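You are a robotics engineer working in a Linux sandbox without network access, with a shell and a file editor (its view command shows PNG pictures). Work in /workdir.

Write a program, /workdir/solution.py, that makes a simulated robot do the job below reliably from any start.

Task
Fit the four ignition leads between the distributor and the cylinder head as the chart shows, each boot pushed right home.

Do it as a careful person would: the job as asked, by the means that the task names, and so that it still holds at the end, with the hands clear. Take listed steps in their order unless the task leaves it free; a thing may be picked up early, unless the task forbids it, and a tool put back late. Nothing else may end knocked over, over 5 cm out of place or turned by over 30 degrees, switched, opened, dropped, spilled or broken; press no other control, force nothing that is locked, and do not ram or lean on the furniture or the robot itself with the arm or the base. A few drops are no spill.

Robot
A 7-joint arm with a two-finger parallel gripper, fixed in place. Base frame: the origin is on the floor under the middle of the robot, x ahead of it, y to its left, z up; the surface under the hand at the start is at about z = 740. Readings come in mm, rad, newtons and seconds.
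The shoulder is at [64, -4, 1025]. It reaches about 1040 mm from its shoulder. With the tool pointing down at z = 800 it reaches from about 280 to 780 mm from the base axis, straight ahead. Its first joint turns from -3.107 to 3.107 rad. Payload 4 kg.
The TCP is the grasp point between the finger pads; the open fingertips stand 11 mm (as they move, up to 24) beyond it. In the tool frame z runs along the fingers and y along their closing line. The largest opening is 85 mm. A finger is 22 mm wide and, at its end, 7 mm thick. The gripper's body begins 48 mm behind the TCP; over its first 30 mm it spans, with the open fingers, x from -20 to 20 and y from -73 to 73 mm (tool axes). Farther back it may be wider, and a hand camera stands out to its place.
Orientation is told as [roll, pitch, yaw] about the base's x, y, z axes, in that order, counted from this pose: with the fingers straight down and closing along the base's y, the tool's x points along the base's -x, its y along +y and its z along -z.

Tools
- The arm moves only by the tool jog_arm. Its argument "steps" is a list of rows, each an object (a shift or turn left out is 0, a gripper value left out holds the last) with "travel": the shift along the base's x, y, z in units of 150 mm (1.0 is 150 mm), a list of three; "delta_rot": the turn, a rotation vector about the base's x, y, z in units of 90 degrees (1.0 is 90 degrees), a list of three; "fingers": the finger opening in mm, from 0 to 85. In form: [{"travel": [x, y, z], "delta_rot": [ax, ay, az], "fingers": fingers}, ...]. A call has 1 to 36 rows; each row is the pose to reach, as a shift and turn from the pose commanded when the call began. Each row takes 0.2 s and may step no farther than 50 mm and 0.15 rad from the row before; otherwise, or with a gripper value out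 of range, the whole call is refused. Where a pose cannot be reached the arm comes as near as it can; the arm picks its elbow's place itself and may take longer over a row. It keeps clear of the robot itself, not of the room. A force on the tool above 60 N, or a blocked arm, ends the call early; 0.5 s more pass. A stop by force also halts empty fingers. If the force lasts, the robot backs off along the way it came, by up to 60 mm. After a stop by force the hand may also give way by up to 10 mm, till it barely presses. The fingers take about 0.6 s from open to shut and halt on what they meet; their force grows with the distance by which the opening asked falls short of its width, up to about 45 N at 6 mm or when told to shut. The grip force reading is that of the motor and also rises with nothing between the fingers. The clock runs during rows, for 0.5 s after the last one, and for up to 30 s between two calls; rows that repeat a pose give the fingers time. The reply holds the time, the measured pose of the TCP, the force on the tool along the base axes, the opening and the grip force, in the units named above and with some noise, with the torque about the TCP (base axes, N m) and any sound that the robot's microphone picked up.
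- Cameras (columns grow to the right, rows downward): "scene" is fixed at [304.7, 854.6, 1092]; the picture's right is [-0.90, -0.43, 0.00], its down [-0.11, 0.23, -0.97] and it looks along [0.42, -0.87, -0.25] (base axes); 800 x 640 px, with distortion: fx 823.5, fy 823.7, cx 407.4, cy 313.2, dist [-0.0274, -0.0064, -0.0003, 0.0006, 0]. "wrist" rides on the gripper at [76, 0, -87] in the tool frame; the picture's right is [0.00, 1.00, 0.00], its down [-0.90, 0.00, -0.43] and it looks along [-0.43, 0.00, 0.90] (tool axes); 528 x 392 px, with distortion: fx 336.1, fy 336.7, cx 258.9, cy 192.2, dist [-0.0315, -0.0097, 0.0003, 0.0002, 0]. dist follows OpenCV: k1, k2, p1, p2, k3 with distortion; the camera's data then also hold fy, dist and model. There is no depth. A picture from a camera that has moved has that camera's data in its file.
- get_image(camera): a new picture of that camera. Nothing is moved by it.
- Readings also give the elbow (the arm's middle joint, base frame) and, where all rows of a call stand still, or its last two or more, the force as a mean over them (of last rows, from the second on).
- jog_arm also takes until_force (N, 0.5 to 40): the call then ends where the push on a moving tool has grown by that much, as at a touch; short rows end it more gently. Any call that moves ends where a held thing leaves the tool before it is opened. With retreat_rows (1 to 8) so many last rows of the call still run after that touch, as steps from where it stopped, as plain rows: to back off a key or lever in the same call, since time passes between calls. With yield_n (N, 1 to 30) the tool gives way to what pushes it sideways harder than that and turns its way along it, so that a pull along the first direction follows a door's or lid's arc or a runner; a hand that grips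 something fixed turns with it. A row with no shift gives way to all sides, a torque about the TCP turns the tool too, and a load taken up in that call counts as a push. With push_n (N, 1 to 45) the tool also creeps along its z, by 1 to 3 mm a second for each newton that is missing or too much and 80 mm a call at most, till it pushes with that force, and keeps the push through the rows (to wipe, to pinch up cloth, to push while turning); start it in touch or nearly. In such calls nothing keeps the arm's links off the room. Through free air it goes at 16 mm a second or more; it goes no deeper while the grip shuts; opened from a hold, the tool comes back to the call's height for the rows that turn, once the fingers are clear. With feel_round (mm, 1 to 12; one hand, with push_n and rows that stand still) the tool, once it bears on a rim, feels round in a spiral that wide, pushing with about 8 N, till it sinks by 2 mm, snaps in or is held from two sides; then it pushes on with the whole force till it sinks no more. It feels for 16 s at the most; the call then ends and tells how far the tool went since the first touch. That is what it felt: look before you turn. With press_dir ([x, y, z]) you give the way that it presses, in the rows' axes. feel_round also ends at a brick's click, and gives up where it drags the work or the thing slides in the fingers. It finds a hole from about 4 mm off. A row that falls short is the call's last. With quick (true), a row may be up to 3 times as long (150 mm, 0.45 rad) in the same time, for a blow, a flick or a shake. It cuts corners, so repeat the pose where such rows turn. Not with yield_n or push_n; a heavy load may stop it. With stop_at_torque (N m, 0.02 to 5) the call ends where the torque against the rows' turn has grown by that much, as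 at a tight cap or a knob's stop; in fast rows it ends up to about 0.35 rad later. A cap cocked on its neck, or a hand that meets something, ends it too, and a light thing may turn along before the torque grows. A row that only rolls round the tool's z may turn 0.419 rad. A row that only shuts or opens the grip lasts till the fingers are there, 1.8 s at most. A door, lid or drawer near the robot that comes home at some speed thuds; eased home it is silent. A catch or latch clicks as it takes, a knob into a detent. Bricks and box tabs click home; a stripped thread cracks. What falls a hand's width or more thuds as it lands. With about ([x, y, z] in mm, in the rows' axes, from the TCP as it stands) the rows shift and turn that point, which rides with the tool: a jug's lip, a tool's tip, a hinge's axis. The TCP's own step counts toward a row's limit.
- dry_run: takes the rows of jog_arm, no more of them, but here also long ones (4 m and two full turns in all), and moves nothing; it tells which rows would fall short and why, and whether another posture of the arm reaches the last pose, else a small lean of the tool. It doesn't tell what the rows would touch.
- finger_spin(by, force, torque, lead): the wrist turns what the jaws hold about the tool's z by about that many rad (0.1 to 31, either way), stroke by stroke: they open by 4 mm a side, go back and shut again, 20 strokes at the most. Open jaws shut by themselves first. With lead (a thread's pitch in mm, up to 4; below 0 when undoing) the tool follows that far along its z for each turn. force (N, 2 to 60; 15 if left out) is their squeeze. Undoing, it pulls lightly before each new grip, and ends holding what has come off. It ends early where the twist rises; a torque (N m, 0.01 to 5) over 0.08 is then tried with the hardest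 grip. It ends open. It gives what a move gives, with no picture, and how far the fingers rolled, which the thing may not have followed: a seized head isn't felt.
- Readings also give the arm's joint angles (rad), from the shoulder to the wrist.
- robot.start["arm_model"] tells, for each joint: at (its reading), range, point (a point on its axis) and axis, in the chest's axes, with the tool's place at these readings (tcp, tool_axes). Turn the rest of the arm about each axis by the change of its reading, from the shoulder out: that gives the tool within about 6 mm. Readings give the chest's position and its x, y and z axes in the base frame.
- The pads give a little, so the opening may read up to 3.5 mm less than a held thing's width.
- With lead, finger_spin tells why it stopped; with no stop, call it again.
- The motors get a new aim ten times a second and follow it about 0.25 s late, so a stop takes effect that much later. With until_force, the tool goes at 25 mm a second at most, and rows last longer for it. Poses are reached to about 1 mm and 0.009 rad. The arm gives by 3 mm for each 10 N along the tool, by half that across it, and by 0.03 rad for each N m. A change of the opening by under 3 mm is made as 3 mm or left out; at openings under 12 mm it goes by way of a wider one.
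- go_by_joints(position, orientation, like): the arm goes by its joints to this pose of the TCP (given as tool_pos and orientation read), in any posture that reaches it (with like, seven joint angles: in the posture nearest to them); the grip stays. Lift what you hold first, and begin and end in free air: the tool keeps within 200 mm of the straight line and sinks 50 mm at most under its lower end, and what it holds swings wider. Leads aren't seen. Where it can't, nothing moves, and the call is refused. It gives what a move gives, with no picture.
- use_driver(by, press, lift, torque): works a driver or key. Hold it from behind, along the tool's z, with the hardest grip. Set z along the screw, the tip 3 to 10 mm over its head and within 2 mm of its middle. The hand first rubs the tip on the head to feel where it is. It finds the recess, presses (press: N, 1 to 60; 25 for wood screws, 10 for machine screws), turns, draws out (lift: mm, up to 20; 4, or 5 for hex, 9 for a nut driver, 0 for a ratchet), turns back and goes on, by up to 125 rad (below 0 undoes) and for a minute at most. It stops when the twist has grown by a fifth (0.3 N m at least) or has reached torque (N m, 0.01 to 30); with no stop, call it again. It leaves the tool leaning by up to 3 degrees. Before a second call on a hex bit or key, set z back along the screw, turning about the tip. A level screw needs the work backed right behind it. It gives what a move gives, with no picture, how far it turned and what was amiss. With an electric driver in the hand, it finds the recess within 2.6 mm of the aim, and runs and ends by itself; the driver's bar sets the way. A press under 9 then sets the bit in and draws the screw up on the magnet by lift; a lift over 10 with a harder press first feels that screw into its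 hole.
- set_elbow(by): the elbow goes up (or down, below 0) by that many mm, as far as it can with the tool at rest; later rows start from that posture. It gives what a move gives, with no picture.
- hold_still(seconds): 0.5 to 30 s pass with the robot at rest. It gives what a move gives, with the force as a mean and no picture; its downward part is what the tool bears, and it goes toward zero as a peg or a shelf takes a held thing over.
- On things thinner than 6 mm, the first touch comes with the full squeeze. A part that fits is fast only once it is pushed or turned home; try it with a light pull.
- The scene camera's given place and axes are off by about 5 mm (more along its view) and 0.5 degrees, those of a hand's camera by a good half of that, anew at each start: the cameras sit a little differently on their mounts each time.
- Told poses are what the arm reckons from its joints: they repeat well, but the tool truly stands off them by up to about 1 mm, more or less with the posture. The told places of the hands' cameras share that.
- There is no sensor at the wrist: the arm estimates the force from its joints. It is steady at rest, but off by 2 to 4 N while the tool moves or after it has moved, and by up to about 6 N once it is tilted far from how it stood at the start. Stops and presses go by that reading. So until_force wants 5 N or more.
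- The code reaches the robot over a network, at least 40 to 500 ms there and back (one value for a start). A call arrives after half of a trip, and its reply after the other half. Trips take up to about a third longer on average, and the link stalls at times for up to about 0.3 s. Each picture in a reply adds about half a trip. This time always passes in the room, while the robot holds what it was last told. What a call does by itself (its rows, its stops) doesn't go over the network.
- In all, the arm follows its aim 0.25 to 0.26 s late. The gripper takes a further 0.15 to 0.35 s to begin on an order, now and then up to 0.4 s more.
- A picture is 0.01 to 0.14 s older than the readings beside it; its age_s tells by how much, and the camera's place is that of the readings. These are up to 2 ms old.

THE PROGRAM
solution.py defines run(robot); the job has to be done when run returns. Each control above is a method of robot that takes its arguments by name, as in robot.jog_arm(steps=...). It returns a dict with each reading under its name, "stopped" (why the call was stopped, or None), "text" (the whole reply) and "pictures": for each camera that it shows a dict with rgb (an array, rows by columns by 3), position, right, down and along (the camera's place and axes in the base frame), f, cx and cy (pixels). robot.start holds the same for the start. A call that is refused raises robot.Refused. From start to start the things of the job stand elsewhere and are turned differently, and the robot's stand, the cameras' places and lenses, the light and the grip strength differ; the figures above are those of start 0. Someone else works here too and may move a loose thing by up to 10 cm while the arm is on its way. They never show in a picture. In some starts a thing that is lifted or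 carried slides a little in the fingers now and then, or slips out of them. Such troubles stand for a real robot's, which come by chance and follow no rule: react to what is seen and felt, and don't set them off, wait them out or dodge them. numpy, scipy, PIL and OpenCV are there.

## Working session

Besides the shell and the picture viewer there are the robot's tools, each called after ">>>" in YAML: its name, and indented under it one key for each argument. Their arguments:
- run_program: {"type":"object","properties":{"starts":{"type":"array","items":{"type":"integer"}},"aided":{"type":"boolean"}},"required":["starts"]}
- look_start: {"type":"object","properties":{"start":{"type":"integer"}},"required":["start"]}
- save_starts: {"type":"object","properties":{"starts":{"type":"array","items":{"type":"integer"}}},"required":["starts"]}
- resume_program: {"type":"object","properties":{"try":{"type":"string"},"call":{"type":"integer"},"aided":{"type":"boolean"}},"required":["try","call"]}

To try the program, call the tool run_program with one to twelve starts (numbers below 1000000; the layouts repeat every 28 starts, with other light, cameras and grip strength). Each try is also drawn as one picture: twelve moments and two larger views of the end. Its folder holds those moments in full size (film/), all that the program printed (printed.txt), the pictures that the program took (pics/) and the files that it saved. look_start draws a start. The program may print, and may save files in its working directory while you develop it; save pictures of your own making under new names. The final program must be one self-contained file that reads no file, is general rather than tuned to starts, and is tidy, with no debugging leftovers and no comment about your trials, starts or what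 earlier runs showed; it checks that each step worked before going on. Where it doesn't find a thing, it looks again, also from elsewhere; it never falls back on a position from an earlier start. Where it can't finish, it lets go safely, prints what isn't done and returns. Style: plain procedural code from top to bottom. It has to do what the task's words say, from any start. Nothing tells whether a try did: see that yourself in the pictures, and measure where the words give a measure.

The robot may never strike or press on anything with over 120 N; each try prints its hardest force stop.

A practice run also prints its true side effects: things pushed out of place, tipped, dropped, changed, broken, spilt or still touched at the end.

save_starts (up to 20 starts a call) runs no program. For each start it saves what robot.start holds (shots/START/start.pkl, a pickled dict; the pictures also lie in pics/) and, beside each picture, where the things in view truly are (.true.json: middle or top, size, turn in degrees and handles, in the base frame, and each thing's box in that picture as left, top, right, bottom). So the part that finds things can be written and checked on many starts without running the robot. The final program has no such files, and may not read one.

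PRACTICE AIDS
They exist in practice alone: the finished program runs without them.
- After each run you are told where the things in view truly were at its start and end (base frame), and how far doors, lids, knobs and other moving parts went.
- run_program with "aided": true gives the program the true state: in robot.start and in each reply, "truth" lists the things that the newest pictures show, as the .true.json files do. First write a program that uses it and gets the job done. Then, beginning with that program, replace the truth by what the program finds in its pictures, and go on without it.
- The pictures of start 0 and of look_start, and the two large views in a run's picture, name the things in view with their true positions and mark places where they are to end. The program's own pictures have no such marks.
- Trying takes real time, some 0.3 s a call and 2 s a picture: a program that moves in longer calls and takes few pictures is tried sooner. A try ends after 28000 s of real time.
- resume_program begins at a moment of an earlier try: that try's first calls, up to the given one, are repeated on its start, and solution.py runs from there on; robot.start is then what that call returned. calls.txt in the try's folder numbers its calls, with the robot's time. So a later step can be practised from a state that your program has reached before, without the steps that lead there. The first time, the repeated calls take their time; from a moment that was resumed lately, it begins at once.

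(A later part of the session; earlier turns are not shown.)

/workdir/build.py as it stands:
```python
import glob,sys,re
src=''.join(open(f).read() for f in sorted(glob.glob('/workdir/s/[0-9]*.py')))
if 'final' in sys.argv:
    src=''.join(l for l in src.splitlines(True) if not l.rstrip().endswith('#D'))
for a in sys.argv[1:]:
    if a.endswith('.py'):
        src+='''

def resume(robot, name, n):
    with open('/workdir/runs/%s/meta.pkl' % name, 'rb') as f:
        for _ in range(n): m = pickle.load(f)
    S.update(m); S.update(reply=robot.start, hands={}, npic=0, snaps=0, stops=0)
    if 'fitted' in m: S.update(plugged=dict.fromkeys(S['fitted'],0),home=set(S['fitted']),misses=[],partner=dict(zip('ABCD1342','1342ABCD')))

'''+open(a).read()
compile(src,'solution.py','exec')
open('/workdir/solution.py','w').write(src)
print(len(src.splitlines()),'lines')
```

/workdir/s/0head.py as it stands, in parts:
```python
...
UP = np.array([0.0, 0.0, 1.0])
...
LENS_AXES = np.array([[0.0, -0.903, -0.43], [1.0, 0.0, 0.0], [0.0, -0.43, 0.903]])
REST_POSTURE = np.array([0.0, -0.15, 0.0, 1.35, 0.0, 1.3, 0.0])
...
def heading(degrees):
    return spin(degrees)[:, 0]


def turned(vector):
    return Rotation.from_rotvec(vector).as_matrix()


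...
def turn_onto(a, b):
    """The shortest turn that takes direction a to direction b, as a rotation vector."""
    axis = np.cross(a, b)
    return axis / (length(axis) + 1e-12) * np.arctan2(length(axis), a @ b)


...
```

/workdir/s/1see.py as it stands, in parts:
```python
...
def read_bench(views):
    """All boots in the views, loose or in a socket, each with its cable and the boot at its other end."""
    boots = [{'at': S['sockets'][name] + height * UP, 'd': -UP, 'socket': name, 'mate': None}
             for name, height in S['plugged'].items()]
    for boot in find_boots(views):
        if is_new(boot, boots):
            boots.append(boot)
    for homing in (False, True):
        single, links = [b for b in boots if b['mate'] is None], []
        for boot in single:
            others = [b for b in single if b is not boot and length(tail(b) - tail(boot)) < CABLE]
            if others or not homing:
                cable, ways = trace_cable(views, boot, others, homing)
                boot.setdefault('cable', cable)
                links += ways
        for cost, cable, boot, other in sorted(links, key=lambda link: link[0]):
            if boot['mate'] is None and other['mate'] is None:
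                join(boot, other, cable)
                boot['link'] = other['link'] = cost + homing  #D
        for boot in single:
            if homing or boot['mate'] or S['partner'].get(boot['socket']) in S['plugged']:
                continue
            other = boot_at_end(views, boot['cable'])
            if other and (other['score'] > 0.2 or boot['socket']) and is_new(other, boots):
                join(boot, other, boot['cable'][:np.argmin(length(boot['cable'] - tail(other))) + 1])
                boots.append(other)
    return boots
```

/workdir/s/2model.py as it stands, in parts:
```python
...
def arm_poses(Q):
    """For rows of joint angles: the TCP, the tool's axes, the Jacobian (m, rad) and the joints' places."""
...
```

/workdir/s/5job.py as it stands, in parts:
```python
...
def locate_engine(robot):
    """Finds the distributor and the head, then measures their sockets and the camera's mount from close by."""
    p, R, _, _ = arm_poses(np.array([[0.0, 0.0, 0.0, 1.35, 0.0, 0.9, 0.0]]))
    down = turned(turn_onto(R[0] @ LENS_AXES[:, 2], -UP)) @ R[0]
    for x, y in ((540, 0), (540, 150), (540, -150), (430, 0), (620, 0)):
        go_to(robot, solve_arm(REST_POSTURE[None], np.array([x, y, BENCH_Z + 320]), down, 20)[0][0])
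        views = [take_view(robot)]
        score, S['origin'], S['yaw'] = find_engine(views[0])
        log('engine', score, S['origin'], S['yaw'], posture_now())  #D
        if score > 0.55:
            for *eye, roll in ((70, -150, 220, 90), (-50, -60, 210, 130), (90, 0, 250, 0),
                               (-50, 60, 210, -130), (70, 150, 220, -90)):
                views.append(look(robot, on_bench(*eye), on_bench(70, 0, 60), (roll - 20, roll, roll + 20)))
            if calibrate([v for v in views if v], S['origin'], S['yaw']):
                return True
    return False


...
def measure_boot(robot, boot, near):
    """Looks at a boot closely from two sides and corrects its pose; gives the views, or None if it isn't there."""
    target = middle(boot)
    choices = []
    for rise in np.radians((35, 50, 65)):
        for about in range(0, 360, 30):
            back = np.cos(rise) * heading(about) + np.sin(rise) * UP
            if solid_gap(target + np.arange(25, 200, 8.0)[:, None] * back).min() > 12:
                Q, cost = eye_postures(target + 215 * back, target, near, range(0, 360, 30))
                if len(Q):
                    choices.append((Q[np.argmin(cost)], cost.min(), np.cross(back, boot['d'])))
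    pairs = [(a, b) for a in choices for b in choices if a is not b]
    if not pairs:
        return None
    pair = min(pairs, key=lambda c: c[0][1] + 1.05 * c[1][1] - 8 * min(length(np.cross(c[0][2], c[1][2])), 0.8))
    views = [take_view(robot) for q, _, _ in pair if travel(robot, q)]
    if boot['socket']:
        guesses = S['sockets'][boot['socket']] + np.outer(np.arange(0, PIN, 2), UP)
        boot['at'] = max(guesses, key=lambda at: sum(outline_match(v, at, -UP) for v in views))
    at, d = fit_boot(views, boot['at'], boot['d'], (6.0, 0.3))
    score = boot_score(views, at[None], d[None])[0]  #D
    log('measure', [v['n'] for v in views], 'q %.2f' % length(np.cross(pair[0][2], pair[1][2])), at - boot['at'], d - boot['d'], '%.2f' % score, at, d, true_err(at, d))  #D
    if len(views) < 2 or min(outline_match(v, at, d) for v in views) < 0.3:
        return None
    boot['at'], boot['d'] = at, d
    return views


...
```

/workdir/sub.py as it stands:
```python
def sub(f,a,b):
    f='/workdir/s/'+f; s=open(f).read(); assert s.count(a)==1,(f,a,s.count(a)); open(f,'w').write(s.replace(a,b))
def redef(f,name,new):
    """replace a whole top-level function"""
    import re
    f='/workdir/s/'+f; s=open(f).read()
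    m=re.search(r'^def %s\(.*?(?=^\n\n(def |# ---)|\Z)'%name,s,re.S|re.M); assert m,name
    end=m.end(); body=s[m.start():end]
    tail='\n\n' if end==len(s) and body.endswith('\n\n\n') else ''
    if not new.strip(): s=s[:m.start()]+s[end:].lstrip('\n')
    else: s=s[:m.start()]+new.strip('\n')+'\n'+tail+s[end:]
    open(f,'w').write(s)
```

```bash
cd /workdir && cat > w/e3.py <<'E'
exec(open('sub.py').read())
sub('1see.py',"for cost, cable, boot, other in sorted(links","for _, cable, boot, other in sorted(links")
sub('1see.py',"= cost + homing  #D","= _ + homing  #D")
sub('5job.py',"""    p, R, _, _ = arm_poses(np.array([[0.0, 0.0, 0.0, 1.35, 0.0, 0.9, 0.0]]))
    down = turned(turn_onto(R[0] @ LENS_AXES[:, 2], -UP)) @ R[0]
""","""    R = arm_poses(REST_POSTURE[None])[1][0]
    down = turned(turn_onto(R @ LENS_AXES[:, 2], -UP)) @ R
""")
sub('5job.py',"for rise in np.radians((35, 50, 65))","for slope in np.radians((35, 50, 65))")
sub('5job.py',"np.cos(rise) * heading(about) + np.sin(rise) * UP","np.cos(slope) * heading(about) + np.sin(slope) * UP")
E
python3 w/e3.py && python3 build.py final && python3 w/lint.py; python3 build.py; python3 - <<'E'
used=[1,3,4,5,6,7,8,13,18,19,20,22,37,38,39,40,42,44,45,49,51,52,53,54,57,60,63,64,75,78]
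import collections
c=collections.Counter(u%28 for u in used); print([(k,c[k]) for k in range(28)])
print(sorted(u%28 for u in [42,44,45,49,52,54,57,60,63,64,78,75]))
E
```

```text
1541 lines
unused top {'run'}
['arm', 'boots', 'hands', 'home', 'misses', 'mount', 'origin', 'partner', 'plugged', 'reply', 'snaps', 'sockets', 'stops', 'yaw']
1598 lines
[(0, 0), (1, 2), (2, 0), (3, 1), (4, 2), (5, 1), (6, 1), (7, 2), (8, 2), (9, 1), (10, 1), (11, 1), (12, 1), (13, 1), (14, 1), (15, 0), (16, 1), (17, 1), (18, 1), (19, 2), (20, 1), (21, 1), (22, 2), (23, 1), (24, 1), (25, 1), (26, 1), (27, 0)]
[1, 4, 7, 8, 14, 16, 17, 19, 21, 22, 24, 26]
```

>>> run_program:
  starts: [112,114,115,117,118,121,122,123,124,127,135,139]
  aided: true

```text
start 112: the program ran to its end; ended at 1179 s after 619 calls; force stops 0; side effects: none; picture: runs/021_start112/film.png
truly, at the start (base frame, mm): ignition lead middle [672.0, 276.0, 744.0]; ignition lead boot middle [544.0, 239.0, 747.0], turned 96.0 degrees; ignition lead boot middle [807.0, 265.0, 747.0], turned 96.0 degrees; ignition lead middle [631.0, 374.0, 744.0]; ignition lead boot middle [518.0, 302.0, 747.0], turned 112.0 degrees; ignition lead boot middle [762.0, 402.0, 747.0], turned 112.0 degrees; ignition lead middle [616.0, -157.0, 746.0]; ignition lead boot middle [548.0, -33.0, 747.0], turned 48.0 degrees; ignition lead boot middle [705.0, -267.0, 753.0], turned 40.0 degrees; ignition lead middle [650.0, -266.0, 744.0]; ignition lead boot middle [524.0, -219.0, 747.0], turned 80.0 degrees; ignition lead boot middle [784.0, -263.0, 747.0], turned 81.0 degrees
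truly, at the end (base frame, mm): ignition lead middle [696.0, 115.0, 868.0]; ignition lead boot middle [724.0, 162.0, 815.0], turned -109.0 degrees; ignition lead boot middle [623.0, 88.0, 809.0], turned -53.0 degrees; ignition lead middle [638.0, -18.0, 868.0]; ignition lead boot middle [724.0, -42.0, 815.0], turned 59.0 degrees; ignition lead boot middle [567.0, 32.0, 809.0], turned 173.0 degrees; ignition lead middle [655.0, 108.0, 877.0]; ignition lead boot middle [724.0, 94.0, 815.0], turned 89.0 degrees; ignition lead boot middle [567.0, 88.0, 809.0], turned 98.0 degrees; ignition lead middle [665.0, -1.0, 863.0]; ignition lead boot middle [623.0, 32.0, 809.0], turned 51.0 degrees; ignition lead boot middle [724.0, 26.0, 815.0], turned -76.0 degrees
Lead A-1 is fitted.
Lead B-3 is fitted.
Lead C-4 is fitted.
Lead D-2 is fitted.

start 114: the program ran to its end; ended at 1039 s after 592 calls; force stops 0; side effects: none; picture: runs/021_start114/film.png
truly, at the start (base frame, mm): ignition lead middle [647.0, 172.0, 747.0]; ignition lead boot middle [513.0, 170.0, 748.0], turned 72.0 degrees; ignition lead boot middle [775.0, 127.0, 747.0], turned 80.0 degrees; ignition lead middle [637.0, 185.0, 744.0]; ignition lead boot middle [523.0, 116.0, 747.0], turned 111.0 degrees; ignition lead boot middle [770.0, 210.0, 747.0], turned 111.0 degrees; ignition lead middle [650.0, -214.0, 744.0]; ignition lead boot middle [510.0, -217.0, 747.0], turned 102.0 degrees; ignition lead boot middle [768.0, -160.0, 747.0], turned 103.0 degrees; ignition lead middle [647.0, -338.0, 744.0]; ignition lead boot middle [513.0, -357.0, 747.0], turned 108.0 degrees; ignition lead boot middle [764.0, -273.0, 747.0], turned 108.0 degrees
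truly, at the end (base frame, mm): ignition lead middle [600.0, 41.0, 869.0]; ignition lead boot middle [573.0, -13.0, 809.0], turned 83.0 degrees; ignition lead boot middle [674.0, 62.0, 815.0], turned 169.0 degrees; ignition lead middle [595.0, -110.0, 863.0]; ignition lead boot middle [674.0, -142.0, 815.0], turned 53.0 degrees; ignition lead boot middle [517.0, -68.0, 809.0], turned -128.0 degrees; ignition lead middle [585.0, -32.0, 862.0]; ignition lead boot middle [517.0, -12.0, 809.0], turned -36.0 degrees; ignition lead boot middle [674.0, -6.0, 815.0], turned -81.0 degrees; ignition lead middle [634.0, -60.0, 843.0]; ignition lead boot middle [573.0, -68.0, 809.0], turned 52.0 degrees; ignition lead boot middle [674.0, -74.0, 815.0], turned -122.0 degrees
Lead A-1 is fitted.
Lead B-3 is fitted.
Lead C-4 is fitted.
Lead D-2 is fitted.

start 115: the program ran to its end; ended at 1257 s after 666 calls; force stops 0; side effects: none; picture: runs/021_start115/film.png
truly, at the start (base frame, mm): ignition lead middle [633.0, 202.0, 755.0]; ignition lead boot middle [492.0, 193.0, 747.0], turned 84.0 degrees; ignition lead boot middle [758.0, 168.0, 748.0], turned 80.0 degrees; ignition lead middle [655.0, 364.0, 744.0]; ignition lead boot middle [524.0, 334.0, 747.0], turned 93.0 degrees; ignition lead boot middle [788.0, 346.0, 747.0], turned 93.0 degrees; ignition lead middle [654.0, -178.0, 744.0]; ignition lead boot middle [520.0, -171.0, 747.0], turned 98.0 degrees; ignition lead boot middle [781.0, -136.0, 747.0], turned 98.0 degrees; ignition lead middle [619.0, -266.0, 744.0]; ignition lead boot middle [485.0, -281.0, 747.0], turned 107.0 degrees; ignition lead boot middle [737.0, -203.0, 747.0], turned 107.0 degrees
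truly, at the end (base frame, mm): ignition lead middle [582.0, -19.0, 869.0]; ignition lead boot middle [674.0, -42.0, 815.0], turned 134.0 degrees; ignition lead boot middle [517.0, 32.0, 809.0], turned -174.0 degrees; ignition lead middle [647.0, 114.0, 864.0]; ignition lead boot middle [674.0, 162.0, 815.0], turned -97.0 degrees; ignition lead boot middle [573.0, 88.0, 809.0], turned -38.0 degrees; ignition lead middle [620.0, 3.0, 862.0]; ignition lead boot middle [572.0, 32.0, 809.0], turned 66.0 degrees; ignition lead boot middle [674.0, 26.0, 815.0], turned -94.0 degrees; ignition lead middle [600.0, 111.0, 869.0]; ignition lead boot middle [674.0, 94.0, 815.0], turned 159.0 degrees; ignition lead boot middle [517.0, 88.0, 809.0], turned 99.0 degrees
Lead A-1 is fitted.
Lead B-3 is fitted.
Lead C-4 is fitted.
Lead D-2 is fitted.

start 117: the program ran to its end; ended at 1248 s after 638 calls; force stops 0; side effects: none; picture: runs/021_start117/film.png
truly, at the start (base frame, mm): ignition lead middle [705.0, 94.0, 753.0]; ignition lead boot middle [568.0, 111.0, 747.0], turned 73.0 degrees; ignition lead boot middle [820.0, 33.0, 747.0], turned 72.0 degrees; ignition lead middle [677.0, 280.0, 744.0]; ignition lead boot middle [543.0, 280.0, 747.0], turned 79.0 degrees; ignition lead boot middle [802.0, 232.0, 747.0], turned 79.0 degrees; ignition lead middle [689.0, -270.0, 744.0]; ignition lead boot middle [558.0, -239.0, 747.0], turned 87.0 degrees; ignition lead boot middle [822.0, -252.0, 747.0], turned 87.0 degrees; ignition lead middle [688.0, -392.0, 744.0]; ignition lead boot middle [560.0, -349.0, 747.0], turned 82.0 degrees; ignition lead boot middle [822.0, -386.0, 747.0], turned 82.0 degrees
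truly, at the end (base frame, mm): ignition lead middle [648.0, -110.0, 870.0]; ignition lead boot middle [724.0, -142.0, 815.0], turned 20.0 degrees; ignition lead boot middle [567.0, -68.0, 809.0], turned -127.0 degrees; ignition lead middle [697.0, 13.0, 863.0]; ignition lead boot middle [724.0, 62.0, 815.0], turned -123.0 degrees; ignition lead boot middle [623.0, -12.0, 809.0], turned -53.0 degrees; ignition lead middle [650.0, 9.0, 869.0]; ignition lead boot middle [724.0, -7.0, 815.0], turned 160.0 degrees; ignition lead boot middle [567.0, -12.0, 809.0], turned 99.0 degrees; ignition lead middle [669.0, -94.0, 860.0]; ignition lead boot middle [623.0, -68.0, 809.0], turned 36.0 degrees; ignition lead boot middle [724.0, -74.0, 815.0], turned -119.0 degrees
Lead A-1 is fitted.
Lead B-3 is fitted.
Lead C-4 is fitted.
Lead D-2 is fitted.

start 118: the program ran to its end; ended at 1075 s after 635 calls; force stops 0; side effects: none; picture: runs/021_start118/film.png
truly, at the start (base frame, mm): ignition lead middle [636.0, 282.0, 744.0]; ignition lead boot middle [513.0, 229.0, 747.0], turned 103.0 degrees; ignition lead boot middle [771.0, 288.0, 747.0], turned 103.0 degrees; ignition lead middle [698.0, 406.0, 744.0]; ignition lead boot middle [565.0, 420.0, 747.0], turned 73.0 degrees; ignition lead boot middle [818.0, 345.0, 747.0], turned 73.0 degrees; ignition lead middle [671.0, -96.0, 744.0]; ignition lead boot middle [550.0, -35.0, 747.0], turned 74.0 degrees; ignition lead middle [684.0, -195.0, 744.0]; ignition lead boot middle [552.0, -169.0, 747.0], turned 90.0 degrees; ignition lead boot middle [816.0, -171.0, 747.0], turned 90.0 degrees
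truly, at the end (base frame, mm): ignition lead middle [641.0, 36.0, 864.0]; ignition lead boot middle [724.0, 8.0, 815.0], turned 55.0 degrees; ignition lead boot middle [567.0, 82.0, 809.0], turned -142.0 degrees; ignition lead middle [696.0, 164.0, 866.0]; ignition lead boot middle [724.0, 212.0, 815.0], turned -126.0 degrees; ignition lead boot middle [623.0, 138.0, 809.0], turned -38.0 degrees; ignition lead middle [642.0, 122.0, 861.0]; ignition lead boot middle [567.0, 138.0, 809.0], turned -7.0 degrees; ignition lead boot middle [724.0, 143.0, 815.0], turned -119.0 degrees; ignition lead middle [690.0, 102.0, 872.0]; ignition lead boot middle [623.0, 82.0, 809.0], turned 68.0 degrees; ignition lead boot middle [724.0, 76.0, 815.0], turned -107.0 degrees
Lead A-1 is fitted.
Lead B-3 is fitted.
Lead C-4 is fitted.
Lead D-2 is fitted.

start 121: the program ran to its end; ended at 977 s after 591 calls; force stops 0; side effects: none; picture: runs/021_start121/film.png
truly, at the start (base frame, mm): ignition lead middle [660.0, 188.0, 744.0]; ignition lead boot middle [540.0, 128.0, 747.0], turned 106.0 degrees; ignition lead boot middle [793.0, 202.0, 747.0], turned 106.0 degrees; ignition lead middle [645.0, 276.0, 744.0]; ignition lead boot middle [515.0, 243.0, 747.0], turned 94.0 degrees; ignition lead boot middle [779.0, 260.0, 747.0], turned 94.0 degrees; ignition lead middle [675.0, -238.0, 744.0]; ignition lead boot middle [544.0, -203.0, 747.0], turned 85.0 degrees; ignition lead boot middle [808.0, -224.0, 747.0], turned 85.0 degrees; ignition lead middle [698.0, -343.0, 744.0]; ignition lead boot middle [564.0, -345.0, 747.0], turned 101.0 degrees; ignition lead boot middle [823.0, -294.0, 747.0], turned 101.0 degrees
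truly, at the end (base frame, mm): ignition lead middle [651.0, 92.0, 871.0]; ignition lead boot middle [623.0, 37.0, 809.0], turned 68.0 degrees; ignition lead boot middle [724.0, 112.0, 815.0], turned 162.0 degrees; ignition lead middle [661.0, -44.0, 871.0]; ignition lead boot middle [724.0, -24.0, 815.0], turned 73.0 degrees; ignition lead boot middle [622.0, -18.0, 809.0], turned -129.0 degrees; ignition lead middle [640.0, 22.0, 864.0]; ignition lead boot middle [567.0, 38.0, 809.0], turned -35.0 degrees; ignition lead boot middle [724.0, 44.0, 815.0], turned -109.0 degrees; ignition lead middle [653.0, -46.0, 857.0]; ignition lead boot middle [567.0, -18.0, 809.0], turned 53.0 degrees; ignition lead boot middle [724.0, -92.0, 815.0], turned -134.0 degrees
Lead A-1 is fitted.
Lead B-3 is fitted.
Lead C-4 is fitted.
Lead D-2 is fitted.

start 122: the program ran to its end; ended at 982 s after 590 calls; force stops 0; side effects: none; picture: runs/021_start122/film.png
truly, at the start (base frame, mm): ignition lead middle [618.0, 131.0, 745.0]; ignition lead boot middle [496.0, 68.0, 747.0], turned 104.0 degrees; ignition lead boot middle [753.0, 152.0, 747.0], turned 109.0 degrees; ignition lead middle [598.0, 306.0, 744.0]; ignition lead boot middle [479.0, 247.0, 747.0], turned 106.0 degrees; ignition lead boot middle [732.0, 320.0, 747.0], turned 106.0 degrees; ignition lead middle [650.0, -207.0, 748.0]; ignition lead boot middle [516.0, -193.0, 748.0], turned 94.0 degrees; ignition lead boot middle [779.0, -173.0, 748.0], turned 88.0 degrees; ignition lead middle [617.0, -375.0, 744.0]; ignition lead boot middle [482.0, -376.0, 747.0], turned 101.0 degrees; ignition lead boot middle [741.0, -326.0, 747.0], turned 101.0 degrees
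truly, at the end (base frame, mm): ignition lead middle [597.0, 42.0, 873.0]; ignition lead boot middle [573.0, -12.0, 809.0], turned 67.0 degrees; ignition lead boot middle [674.0, 62.0, 815.0], turned 152.0 degrees; ignition lead middle [594.0, -111.0, 862.0]; ignition lead boot middle [674.0, -142.0, 815.0], turned 54.0 degrees; ignition lead boot middle [517.0, -68.0, 809.0], turned -127.0 degrees; ignition lead middle [623.0, -90.0, 844.0]; ignition lead boot middle [573.0, -68.0, 809.0], turned 59.0 degrees; ignition lead boot middle [674.0, -74.0, 815.0], turned -133.0 degrees; ignition lead middle [590.0, -29.0, 864.0]; ignition lead boot middle [517.0, -12.0, 809.0], turned -38.0 degrees; ignition lead boot middle [674.0, -6.0, 815.0], turned -101.0 degrees
Lead A-1 is fitted.
Lead B-3 is fitted.
Lead C-4 is fitted.
Lead D-2 is fitted.

start 123: the program ran to its end; ended at 1012 s after 590 calls; force stops 0; side effects: none; picture: runs/021_start123/film.png
truly, at the start (base frame, mm): ignition lead middle [646.0, 210.0, 744.0]; ignition lead boot middle [530.0, 143.0, 747.0], turned 110.0 degrees; ignition lead boot middle [778.0, 232.0, 747.0], turned 110.0 degrees; ignition lead middle [695.0, 317.0, 744.0]; ignition lead boot middle [562.0, 303.0, 747.0], turned 86.0 degrees; ignition lead boot middle [825.0, 283.0, 747.0], turned 86.0 degrees; ignition lead middle [624.0, -193.0, 744.0]; ignition lead boot middle [493.0, -162.0, 747.0], turned 87.0 degrees; ignition lead boot middle [757.0, -174.0, 747.0], turned 87.0 degrees; ignition lead middle [662.0, -318.0, 744.0]; ignition lead boot middle [528.0, -318.0, 747.0], turned 101.0 degrees; ignition lead boot middle [787.0, -270.0, 747.0], turned 101.0 degrees
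truly, at the end (base frame, mm): ignition lead middle [651.0, 92.0, 871.0]; ignition lead boot middle [623.0, 38.0, 809.0], turned 68.0 degrees; ignition lead boot middle [724.0, 112.0, 815.0], turned 162.0 degrees; ignition lead middle [641.0, -64.0, 864.0]; ignition lead boot middle [724.0, -92.0, 815.0], turned 54.0 degrees; ignition lead boot middle [567.0, -18.0, 809.0], turned -142.0 degrees; ignition lead middle [640.0, 22.0, 864.0]; ignition lead boot middle [567.0, 38.0, 809.0], turned -36.0 degrees; ignition lead boot middle [724.0, 44.0, 815.0], turned -107.0 degrees; ignition lead middle [684.0, 2.0, 850.0]; ignition lead boot middle [623.0, -18.0, 809.0], turned 53.0 degrees; ignition lead boot middle [724.0, -24.0, 815.0], turned -123.0 degrees
Lead A-1 is fitted.
Lead B-3 is fitted.
Lead C-4 is fitted.
Lead D-2 is fitted.

start 124: the program ran to its end; ended at 1130 s after 608 calls; force stops 0; side effects: none; picture: runs/021_start124/film.png
truly, at the start (base frame, mm): ignition lead middle [709.0, 151.0, 744.0]; ignition lead boot middle [594.0, 82.0, 747.0], turned 110.0 degrees; ignition lead boot middle [842.0, 174.0, 747.0], turned 110.0 degrees; ignition lead middle [701.0, 260.0, 744.0]; ignition lead boot middle [573.0, 222.0, 747.0], turned 96.0 degrees; ignition lead boot middle [835.0, 251.0, 747.0], turned 96.0 degrees; ignition lead middle [684.0, -205.0, 749.0]; ignition lead boot middle [555.0, -163.0, 748.0], turned 82.0 degrees; ignition lead boot middle [816.0, -202.0, 748.0], turned 79.0 degrees; ignition lead middle [675.0, -361.0, 744.0]; ignition lead boot middle [544.0, -328.0, 747.0], turned 87.0 degrees; ignition lead boot middle [808.0, -343.0, 747.0], turned 87.0 degrees
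truly, at the end (base frame, mm): ignition lead middle [697.0, 14.0, 865.0]; ignition lead boot middle [724.0, 62.0, 815.0], turned -124.0 degrees; ignition lead boot middle [623.0, -12.0, 809.0], turned -54.0 degrees; ignition lead middle [637.0, -119.0, 868.0]; ignition lead boot middle [724.0, -142.0, 815.0], turned 54.0 degrees; ignition lead boot middle [567.0, -68.0, 809.0], turned 173.0 degrees; ignition lead middle [661.0, -97.0, 866.0]; ignition lead boot middle [622.0, -68.0, 809.0], turned 53.0 degrees; ignition lead boot middle [724.0, -74.0, 815.0], turned -123.0 degrees; ignition lead middle [651.0, 7.0, 869.0]; ignition lead boot middle [724.0, -7.0, 815.0], turned 159.0 degrees; ignition lead boot middle [567.0, -12.0, 809.0], turned 83.0 degrees
Lead A-1 is fitted.
Lead B-3 is fitted.
Lead C-4 is fitted.
Lead D-2 is fitted.

start 127: the program ran to its end; ended at 1033 s after 625 calls; force stops 0; side effects: none; picture: runs/021_start127/film.png
truly, at the start (base frame, mm): ignition lead middle [714.0, 238.0, 753.0]; ignition lead boot middle [579.0, 273.0, 747.0], turned 65.0 degrees; ignition lead boot middle [819.0, 162.0, 747.0], turned 64.0 degrees; ignition lead middle [686.0, 282.0, 744.0]; ignition lead boot middle [570.0, 216.0, 747.0], turned 109.0 degrees; ignition lead boot middle [819.0, 303.0, 747.0], turned 109.0 degrees; ignition lead middle [695.0, -40.0, 749.0]; ignition lead boot middle [557.0, -41.0, 748.0], turned 101.0 degrees; ignition lead boot middle [816.0, 11.0, 748.0], turned 99.0 degrees; ignition lead middle [645.0, -216.0, 744.0]; ignition lead boot middle [524.0, -158.0, 747.0], turned 75.0 degrees; ignition lead boot middle [779.0, -227.0, 747.0], turned 75.0 degrees
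truly, at the end (base frame, mm): ignition lead middle [647.0, 187.0, 870.0]; ignition lead boot middle [623.0, 137.0, 810.0], turned 68.0 degrees; ignition lead boot middle [724.0, 212.0, 815.0], turned 177.0 degrees; ignition lead middle [632.0, 119.0, 858.0]; ignition lead boot middle [567.0, 138.0, 809.0], turned -21.0 degrees; ignition lead boot middle [724.0, 144.0, 815.0], turned -122.0 degrees; ignition lead middle [684.0, 109.0, 868.0]; ignition lead boot middle [623.0, 82.0, 809.0], turned 68.0 degrees; ignition lead boot middle [724.0, 76.0, 815.0], turned -108.0 degrees
Lead A-1 is fitted.
Lead B-3 is fitted.
Lead C-4 is fitted.
Lead D-2 is fitted.

start 135: the program ran to its end; ended at 1009 s after 609 calls; force stops 0; side effects: none; picture: runs/021_start135/film.png
truly, at the start (base frame, mm): ignition lead middle [587.0, 172.0, 744.0]; ignition lead boot middle [462.0, 127.0, 747.0], turned 100.0 degrees; ignition lead boot middle [722.0, 171.0, 747.0], turned 100.0 degrees; ignition lead middle [573.0, 239.0, 744.0]; ignition lead boot middle [453.0, 181.0, 747.0], turned 105.0 degrees; ignition lead boot middle [707.0, 251.0, 747.0], turned 105.0 degrees; ignition lead middle [619.0, -233.0, 744.0]; ignition lead boot middle [507.0, -160.0, 747.0], turned 69.0 degrees; ignition lead boot middle [750.0, -258.0, 747.0], turned 69.0 degrees; ignition lead middle [662.0, -314.0, 744.0]; ignition lead boot middle [533.0, -267.0, 747.0], turned 83.0 degrees; ignition lead boot middle [798.0, -329.0, 747.0], turned 69.0 degrees
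truly, at the end (base frame, mm): ignition lead middle [600.0, 41.0, 871.0]; ignition lead boot middle [573.0, -13.0, 809.0], turned 82.0 degrees; ignition lead boot middle [674.0, 62.0, 815.0], turned 157.0 degrees; ignition lead middle [589.0, -115.0, 870.0]; ignition lead boot middle [674.0, -142.0, 815.0], turned 71.0 degrees; ignition lead boot middle [517.0, -68.0, 809.0], turned -128.0 degrees; ignition lead middle [591.0, -30.0, 865.0]; ignition lead boot middle [517.0, -12.0, 809.0], turned -21.0 degrees; ignition lead boot middle [674.0, -6.0, 815.0], turned -94.0 degrees; ignition lead middle [620.0, -94.0, 862.0]; ignition lead boot middle [573.0, -68.0, 809.0], turned 51.0 degrees; ignition lead boot middle [674.0, -74.0, 815.0], turned -114.0 degrees
Lead A-1 is fitted.
Lead B-3 is fitted.
Lead C-4 is fitted.
Lead D-2 is fitted.

start 139: the program ran to its end; ended at 986 s after 589 calls; force stops 0; side effects: none; picture: runs/021_start139/film.png
truly, at the start (base frame, mm): ignition lead middle [641.0, 93.0, 744.0]; ignition lead boot middle [526.0, 24.0, 747.0], turned 111.0 degrees; ignition lead boot middle [773.0, 117.0, 747.0], turned 111.0 degrees; ignition lead middle [637.0, 199.0, 744.0]; ignition lead boot middle [511.0, 156.0, 747.0], turned 98.0 degrees; ignition lead boot middle [772.0, 194.0, 747.0], turned 98.0 degrees; ignition lead middle [655.0, -318.0, 744.0]; ignition lead boot middle [521.0, -310.0, 747.0], turned 97.0 degrees; ignition lead boot middle [782.0, -277.0, 747.0], turned 97.0 degrees; ignition lead middle [664.0, -425.0, 744.0]; ignition lead boot middle [537.0, -380.0, 747.0], turned 81.0 degrees; ignition lead boot middle [797.0, -421.0, 747.0], turned 81.0 degrees
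truly, at the end (base frame, mm): ignition lead middle [652.0, -6.0, 872.0]; ignition lead boot middle [623.0, -62.0, 809.0], turned 68.0 degrees; ignition lead boot middle [724.0, 12.0, 815.0], turned 144.0 degrees; ignition lead middle [658.0, -144.0, 874.0]; ignition lead boot middle [724.0, -124.0, 815.0], turned 90.0 degrees; ignition lead boot middle [622.0, -118.0, 809.0], turned -129.0 degrees; ignition lead middle [641.0, -76.0, 861.0]; ignition lead boot middle [567.0, -62.0, 809.0], turned -22.0 degrees; ignition lead boot middle [724.0, -56.0, 815.0], turned -123.0 degrees; ignition lead middle [654.0, -144.0, 857.0]; ignition lead boot middle [567.0, -118.0, 809.0], turned 52.0 degrees; ignition lead boot middle [724.0, -192.0, 815.0], turned -153.0 degrees
Lead A-1 is fitted.
Lead B-3 is fitted.
Lead C-4 is fitted.
Lead D-2 is fitted.
```

```bash
cd /workdir && python3 w/sm.py 021; tail -9 runs/021_start127/log.txt | cut -c1-160
```

```text
021_start112 1178.8 s 4 fitted | A@39 k45/6=1 25N | 1@105 k35/11=1 23N | D@180 k45/6=3 RIM 21N | 2@260 k45/6=4 23N | B@333 k75f/6=3 29N | 3@399 k35/11=2 23N | C@469 k35/6=3 RIM 32N | 4@548 k35/11=1 22N
021_start114 1038.3 s 4 fitted | A@42 k75f/6=1 28N | 1@115 k35/11=0 25N | D@185 k55/6=3 26N | 2@258 k25/11=1 23N | B@326 k75f/6=3 27N h-1.5 | 3@390 k25/11=1 25N | C@459 k35/6=4 21N | 4@521 k25/11=1 29N
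021_start115 1256.9 s 4 fitted | A@39 k35/6=1 RIM 26N | 1@116 k35/11=1 22N | D@185 k35/6=1 RIM 25N | 2@263 k45/6=3 30N | B@334 k55/6=3 RIM 32N | 3@419 k25/11=1 24N | C@491 NOPLAN SHIFT | C@530 k35/6=4 22N | 4@596 k35/11=1 22N
021_start117 1247.0 s 4 fitted | A@45 k35/6=1 28N short4@90 | 1@112 k35/11=1 26N | D@185 k45/6=1 26N | 2@251 k45/6=8 23N | B@321 k75f/6=3 22N | 3@390 k35/11=2 17N | C@461 NOPLAN SHIFT | C@500 k35/6=4 22N | 4@567 k25/11=1 25N
021_start118 1075.4 s 4 fitted | A@39 k35/6=1 27N | 1@106 k35/11=1 22N | D@180 k75f/6=1 25N h-1.2 | 2@247 k45/6=3 27N | B@319 k75f/6=4 21N | 3@386 k35/11=2 27N | C@457 NOPLAN SHIFT | C@496 k35/6=4 21N | 4@564 k25/11=1 24N
021_start121 977.0 s 4 fitted | A@39 k75f/6=1 29N | 1@110 k45/11=1 21N | D@179 k65/6=2 21N | 2@243 k35/11=1 25N | B@315 k45/6=5 20N | 3@380 k35/11=2 18N short5@422 | C@450 k75f/6=3 27N | 4@517 k35/11=1 26N
021_start122 981.6 s 4 fitted | A@45 k65/6=1 19N | 1@118 k35/11=0 22N | D@186 k75f/6=2 32N | 2@249 k25/11=1 20N | B@317 k75f/6=3 28N | 3@385 k25/11=1 20N | C@453 k35/6=4 23N | 4@518 k25/11=1 29N
021_start123 1011.6 s 4 fitted | A@39 k75f/6=1 30N | 1@108 k35/11=1 20N h-1.5 | D@180 k65/6=2 25N | 2@245 k35/11=1 21N | B@315 k75f/6=3 25N | 3@382 k35/11=2 24N | C@453 k35/6=4 19N short4@496 | 4@518 k35/11=1 28N
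021_start124 1129.7 s 4 fitted | A@42 k45/6=1 18N | 1@107 k35/11=1 28N short4@152 | D@180 k45/6=1 RIM 26N | 2@259 k35/6=5 34N h-1.2 | B@334 k75f/6=2 27N | 3@400 k35/11=2 28N | C@472 k35/6=4 28N | 4@538 k25/11=1 23N h-1.2
021_start127 1033.2 s 4 fitted | A@39 k75f/6=2 38N | 1@113 k35/11=1 29N | D@185 k75f/6=1 21N | 2@246 k35/11=1 25N | B@319 k75f/6=5 42N | 3@394 NOPLAN | 3@416 k35/11=2 28N | C@489 k65/6=6 20N | 4@555 k35/11=1 24N
021_start135 1009.1 s 4 fitted | A@42 k55/6=1 21N | 1@110 k35/11=0 22N | D@179 k65/6=1 23N | 2@251 k25/11=1 22N | B@321 k75f/6=3 27N | 3@388 k25/11=1 21N | C@458 k35/6=4 RIM 26N | 4@538 k25/11=1 24N
021_start139 986.1 s 4 fitted | A@42 k55/6=1 26N | 1@107 k25/11=0 25N | D@177 k75f/6=2 22N | 2@239 k25/11=2 23N | B@309 k45/6=5 27N | 3@379 k35/11=3 26N | C@451 k90f/6=3 22N | 4@516 k25/11=1 28N
625 1033.2 survey [110, 111, 112, 113, 114, 115, 116] 2.1s [0.32, 0.37, 0.27, 0.33, 0.27, 0.24, 0.28, 0.25]
625 1033.2    0 A [28.01 27.99 56.17] [-0. -0. -1.] 1.00 51 0.29 [1] ERR [-0.55  0.56 -0.83] tilt 0/1 yaw 90/68.0
625 1033.2    1 1 [129.04 101.91  62.01] [-0. -0. -1.] 1.00 51 0.29 [0] ERR [-0.52 -0.53  0.01] tilt 0/0 yaw 90/177.0
625 1033.2    2 D [-27.99  28.01  56.17] [-0. -0. -1.] 1.00 51 0.32 [3] ERR [-0.55 -0.42  0.17] tilt 0/1 yaw 90/-21.0
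625 1033.2    3 2 [129.02  33.91  62.01] [-0. -0. -1.] 1.00 51 0.32 [2] ERR [-0.55 -0.53  0.01] tilt 0/0 yaw 90/-122.0
625 1033.2    4 B [ 27.99 -28.01  56.17] [-0. -0. -1.] 1.00 51 1.31 [5] ERR [-0.57 -0.44  0.17] tilt 0/1 yaw 90/68.0
625 1033.2    5 3 [128.99 -34.09  62.01] [-0. -0. -1.] 1.00 51 1.31 [4] ERR [-0.57 -0.53  0.01] tilt 0/1 yaw 90/-108.0
625 1033.2    6 C [-28.01 -27.99  56.17] [-0. -0. -1.] 1.00 51 0.31 [7] ERR [-0.57 -0.42  0.17] tilt 0/1 yaw 90/-112.0
625 1033.2    7 4 [ 128.97 -102.09   62.01] [-0. -0. -1.] 1.00 51 0.31 [6] ERR [-0.59 -0.53  0.01] tilt 0/1 yaw 90/66.0
```

View /workdir/runs/021_start127/film.png

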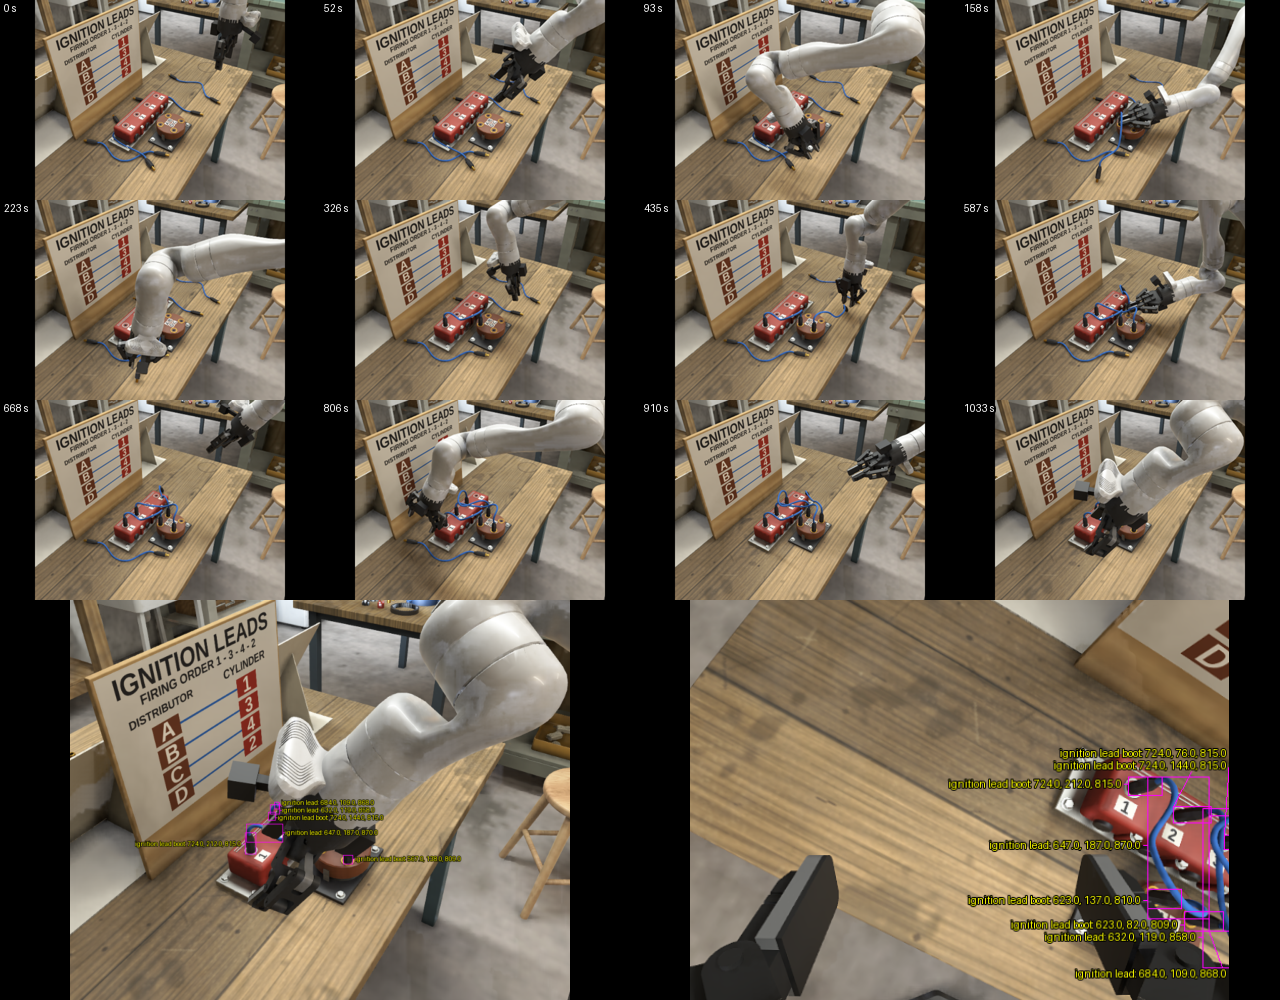

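```bash
cd /workdir && awk '$1>=60 && $1<=96' runs/021_start127/log.txt | cut -c1-150; grep " A \[" runs/021_start127/log.txt | cut -c1-140; echo; awk '$1>=340 && $1<=375' runs/021_start127/log.txt | cut -c1-150;  grep " D \[" runs/020_start63/log.txt | cut -c1-140; awk '$1>=215 && $1<=240' runs/020_start63/log.txt | cut -c1-150
```

```text
 60  104.7 hand 17 [-0.53  0.   -0.45] [-0.   -0.01 -0.  ] 14.7 ERR [-0.59 -0.67 -0.36] tilt 90/90 yaw 66/65.0
 65  134.0 hand 18 [-0.49 -0.08 -0.41] [ 0.   -0.07 -0.  ] 14.7 ERR [ 0.38  0.75 -0.13] tilt 0/1 yaw 155/68.0
 68  137.1    push [-0. -0. -3.] [-0.8  0.2  1.1] sh [-0.21 -0.18 14.98] 14.7
 69  138.1    push [-0. -0. -3.] [-0.5  2.1  1.9] sh [ 0.09  0.48 12.22] 14.7
 70  139.1    push [-0. -0. -3.] [-0.3  3.9  4. ] sh [ 0.28  1.08 11.18] 14.7
 71  140.0    push [-0.06  0.78 -3.  ] [-0.2  2.4  8.1] sh [0.15 1.14 9.57] 14.7
 72  141.0    push [-0.07  0.87 -3.  ] [-1.4  1.1  9.1] sh [0.25 1.23 6.7 ] 14.7
 73  142.0    push [-0.32  0.66 -3.  ] [-2.9  0.  12.8] sh [0.42 1.49 5.69] 14.7
 74  143.0    push [-0.74  0.33 -3.  ] [-2.2  0.  16.6] sh [0.32 1.11 5.45] 14.7
 75  144.0    push [-0.81  0.16 -3.  ] [-2.2 -0.8 20.2] sh [0.38 1.26 5.02] 14.7
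 76  145.0    push [-0.84 -0.08 -3.  ] [-1.1 -1.5 24.7] sh [0.38 1.16 4.77] 14.7
 77  145.9    push [-0.64 -0.34 -3.  ] [-1.6 -1.6 27.7] sh [0.45 1.13 4.56] 14.7
 78  146.9    push [-0.64 -0.49 -3.  ] [-1.2 -1.1 32.1] sh [0.43 1.05 4.31] 14.7
 79  149.7    push wiggled [-0.7 -0.9 31.3] sh [0.03 1.1  3.47]
 80  150.7    push [-0.56 -0.46 -3.  ] [-1.4 -1.5 35.8] sh [0.08 1.04 3.23] 14.7
 81  153.5    push wiggled [-0.8 -1.2 34.5] sh [0.31 0.99 2.41]
 82  154.5    push [-0.56 -0.53 -3.  ] [ 0.3 -0.6 38.9] sh [0.28 0.93 2.09] 14.7
 83  157.2    jog: None snap [ 0.1 -1.6 38.1]
 83  157.2    push wiggled [ 0.9 -0.4 37.5] sh [0.49 0.75 0.93]
 84  158.2    push last [ 0.3 -0.9 40.6] 0.47341865822556883
 89  163.6 press A home [1.3 1.5 0.9]
 96  173.5 seated A home 0.75
113  196.3    0 A [28.01 27.99 56.17] [-0. -0. -1.] 1.00 51 -1.00 [4] ERR [-0.55 -1.44 -0.83] tilt 0/3 yaw 90/67.0
185  309.5    0 A [28.01 27.99 56.17] [-0. -0. -1.] 1.00 51 0.31 [1] ERR [-0.55  0.56 -0.83] tilt 0/1 yaw 90/68.0
246  413.9    0 A [28.01 27.99 56.17] [-0. -0. -1.] 1.00 50 0.30 [1] ERR [-0.55  0.56 -0.83] tilt 0/1 yaw 90/68.0
319  524.0    0 A [28.01 27.99 56.17] [-0. -0. -1.] 1.00 51 0.30 [1] ERR [-0.55  0.56 -0.83] tilt 0/1 yaw 90/68.0
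394  658.6    0 A [28.01 27.99 56.17] [-0. -0. -1.] 1.00 50 0.31 [1] ERR [-0.55  0.56 -0.83] tilt 0/1 yaw 90/68.0
416  689.6    0 A [28.01 27.99 56.17] [-0. -0. -1.] 1.00 51 0.30 [1] ERR [-0.55  0.56 -0.83] tilt 0/1 yaw 90/68.0
489  797.2    0 A [28.01 27.99 56.17] [-0. -0. -1.] 1.00 51 0.30 [1] ERR [-0.55  0.56 -0.83] tilt 0/1 yaw 90/68.0
555  935.3    0 A [28.01 27.99 56.17] [-0. -0. -1.] 1.00 51 0.30 [1] ERR [-0.55  0.56 -0.83] tilt 0/1 yaw 90/68.0
625 1033.2    0 A [28.01 27.99 56.17] [-0. -0. -1.] 1.00 51 0.29 [1] ERR [-0.55  0.56 -0.83] tilt 0/1 yaw 90/68.0

341  587.9 hand 66 [-0.11 -0.5  -0.08] [-0.   -0.02 -0.01] 14.7 ERR [-0.12  0.15 -0.42] tilt 0/1 yaw 43/67.0
344  591.0    push [-0. -0. -3.] [ 0.4 -0.1  1.4] sh [ 0.19 -0.27 15.44] 14.7
345  592.0    push [-0. -0. -3.] [ 0.  -0.3  0.6] sh [ 0.09 -0.37 12.14] 14.7
346  593.0    push [-0. -0. -3.] [-1.2  0.2  3.6] sh [ 0.    0.46 10.74] 14.7
347  593.9    push [-0.24  0.04 -3.  ] [-2.9 -0.7  6.9] sh [-0.06  0.45 10.46] 14.7
348  594.9    push [-0.7  -0.12 -3.  ] [-3.8 -0.6 11.1] sh [-0.45  0.73  8.98] 14.7
349  595.9    push [-1.11 -0.18 -3.  ] [-0.6  0.6 10. ] sh [-0.45  0.63  5.18] 14.7
350  596.9    push [-0.67  0.03 -3.  ] [-0.3  1.3 13.9] sh [-0.49  0.58  5.13] 14.7
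351  597.9    push [-0.4   0.27 -3.  ] [-0.7 -0.1 17. ] sh [-0.39  0.58  4.8 ] 14.7
352  598.9    push [-0.34  0.12 -3.  ] [-1.6 -0.6 21.3] sh [-0.4   0.54  4.21] 14.7
353  599.8    push [-0.49 -0.06 -3.  ] [-3.  -1.1 26.8] sh [-0.45  0.52  3.89] 14.7
354  600.8    push [-0.84 -0.25 -3.  ] [-1.2 -0.3 29.1] sh [-0.41  0.49  3.44] 14.7
355  601.8    push [-0.66 -0.19 -3.  ] [-1.8 -1.7 33.9] sh [-0.44  0.44  3.43] 14.7
356  604.6    push wiggled [-2.3 -0.8 34.3] sh [-0.48  0.4   3.24]
357  605.6    push [-0.69 -0.43 -3.  ] [-0.8 -1.5 38.2] sh [-0.49  0.4   3.11] 14.7
358  608.3    push wiggled [-0.2 -1.3 37.1] sh [-0.46  0.23  2.98]
359  609.3    push [-0.51 -0.52 -3.  ] [ 0.5 -1.3 41.5] sh [-0.42  0.17  2.84] 14.7
360  612.1    push wiggled [ 1.3 -1.  40. ] sh [-0.41  0.26  1.07]
361  613.1    push [-0.15 -0.52 -3.  ] [-0.7 -0.5 43.4] sh [-0.33  0.23  0.6 ] 14.7
362  615.9    jog: None snap [-0.5  0.8 42.4]
362  615.9    push wiggled [ 1.7  0.4 41.8] sh [-0.16  0.42 -0.72]
363  616.9    push last [ 1.1  0.2 43.9] -0.8785031181874956
369  623.2 press B home [ 2.2  0.7 -1.1]
260  427.6    2 D [-28.07  27.93  56.45] [-0. -0. -1.] 1.00 51 0.28 [6] ERR [-0.17  0.09 -0.55] tilt 0/2 yaw 90/98.0
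332  532.6    2 D [-28.07  27.93  56.45] [-0. -0. -1.] 1.00 51 0.29 [3] ERR [-0.17  0.09 -0.55] tilt 0/1 yaw 90/98.0
398  646.8    2 D [-28.07  27.93  56.45] [-0. -0. -1.] 1.00 51 0.28 [3] ERR [-0.17  0.09 -0.55] tilt 0/1 yaw 90/98.0
468  745.9    2 D [-28.07  27.93  56.45] [-0. -0. -1.] 1.00 51 0.29 [3] ERR [-0.17  0.09 -0.55] tilt 0/1 yaw 90/98.0
534  876.4    2 D [-28.07  27.93  56.45] [-0. -0. -1.] 1.00 51 0.29 [3] ERR [-0.17  0.09 -0.55] tilt 0/1 yaw 90/98.0
608  978.3    2 D [-28.07  27.93  56.45] [-0. -0. -1.] 1.00 51 0.29 [3] ERR [-0.17  0.09 -0.55] tilt 0/1 yaw 90/98.0
216  369.6    push [-0. -0. -3.] [-0.3 -0.1  0.6] sh [ 0.09 -0.05 15.62] 14.7
217  370.6    push [-0. -0. -3.] [-0.6 -1.2  0.9] sh [ 0.19 -0.05 12.72] 14.7
218  371.5    push [-0. -0. -3.] [-0.2  0.   2.7] sh [ 0.22  0.44 11.12] 14.7
219  372.5    push [-0.04  0.   -3.  ] [-0.4  0.5  6.5] sh [ 0.18  0.59 10.05] 14.7
220  373.4    push [-0.1  0.1 -3. ] [-1.9  0.6  9.2] sh [0.38 0.58 8.72] 14.7
221  374.4    push [-0.43  0.17 -3.  ] [-0.5  1.5  9.6] sh [0.29 0.71 5.79] 14.7
222  375.3    push [-0.32  0.39 -3.  ] [-1.6  1.  13.8] sh [0.17 0.69 5.46] 14.7
223  376.3    push [-0.48  0.39 -3.  ] [-2.6  0.9 17.9] sh [0.1  0.73 5.41] 14.7
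224  377.2    push [-0.76  0.38 -3.  ] [-1.4 -0.4 21.2] sh [0.35 0.53 4.25] 14.7
225  378.2    push [-0.66  0.11 -3.  ] [-0.7 -0.7 25.8] sh [0.23 0.55 4.18] 14.7
226  379.1    push [-0.47 -0.09 -3.  ] [-1.2  0.6 30.2] sh [0.18 0.7  3.7 ] 14.7
227  381.9    push wiggled [-2.2  1.6 30.1] sh [0.14 0.77 3.46]
228  382.8    push [-0.47  0.08 -3.  ] [-1.5  0.7 35. ] sh [0.11 0.73 3.38] 14.7
229  385.5    push wiggled [-0.3  0.2 34.8] sh [0.12 0.84 2.71]
230  386.5    push [-0.54  0.18 -3.  ] [-1.1 -1.  38. ] sh [0.14 0.8  2.35] 14.7
231  389.2    jog: None snap [-0.7 -2.1 36.3]
231  389.2    push wiggled [-1.5 -1.1 36.4] sh [0.16 0.55 1.01]
232  390.2    push last [-2.4 -1.2 40.9] 0.3651016891269592
236  394.4 press D home [3.2 0.3 0.5]
```

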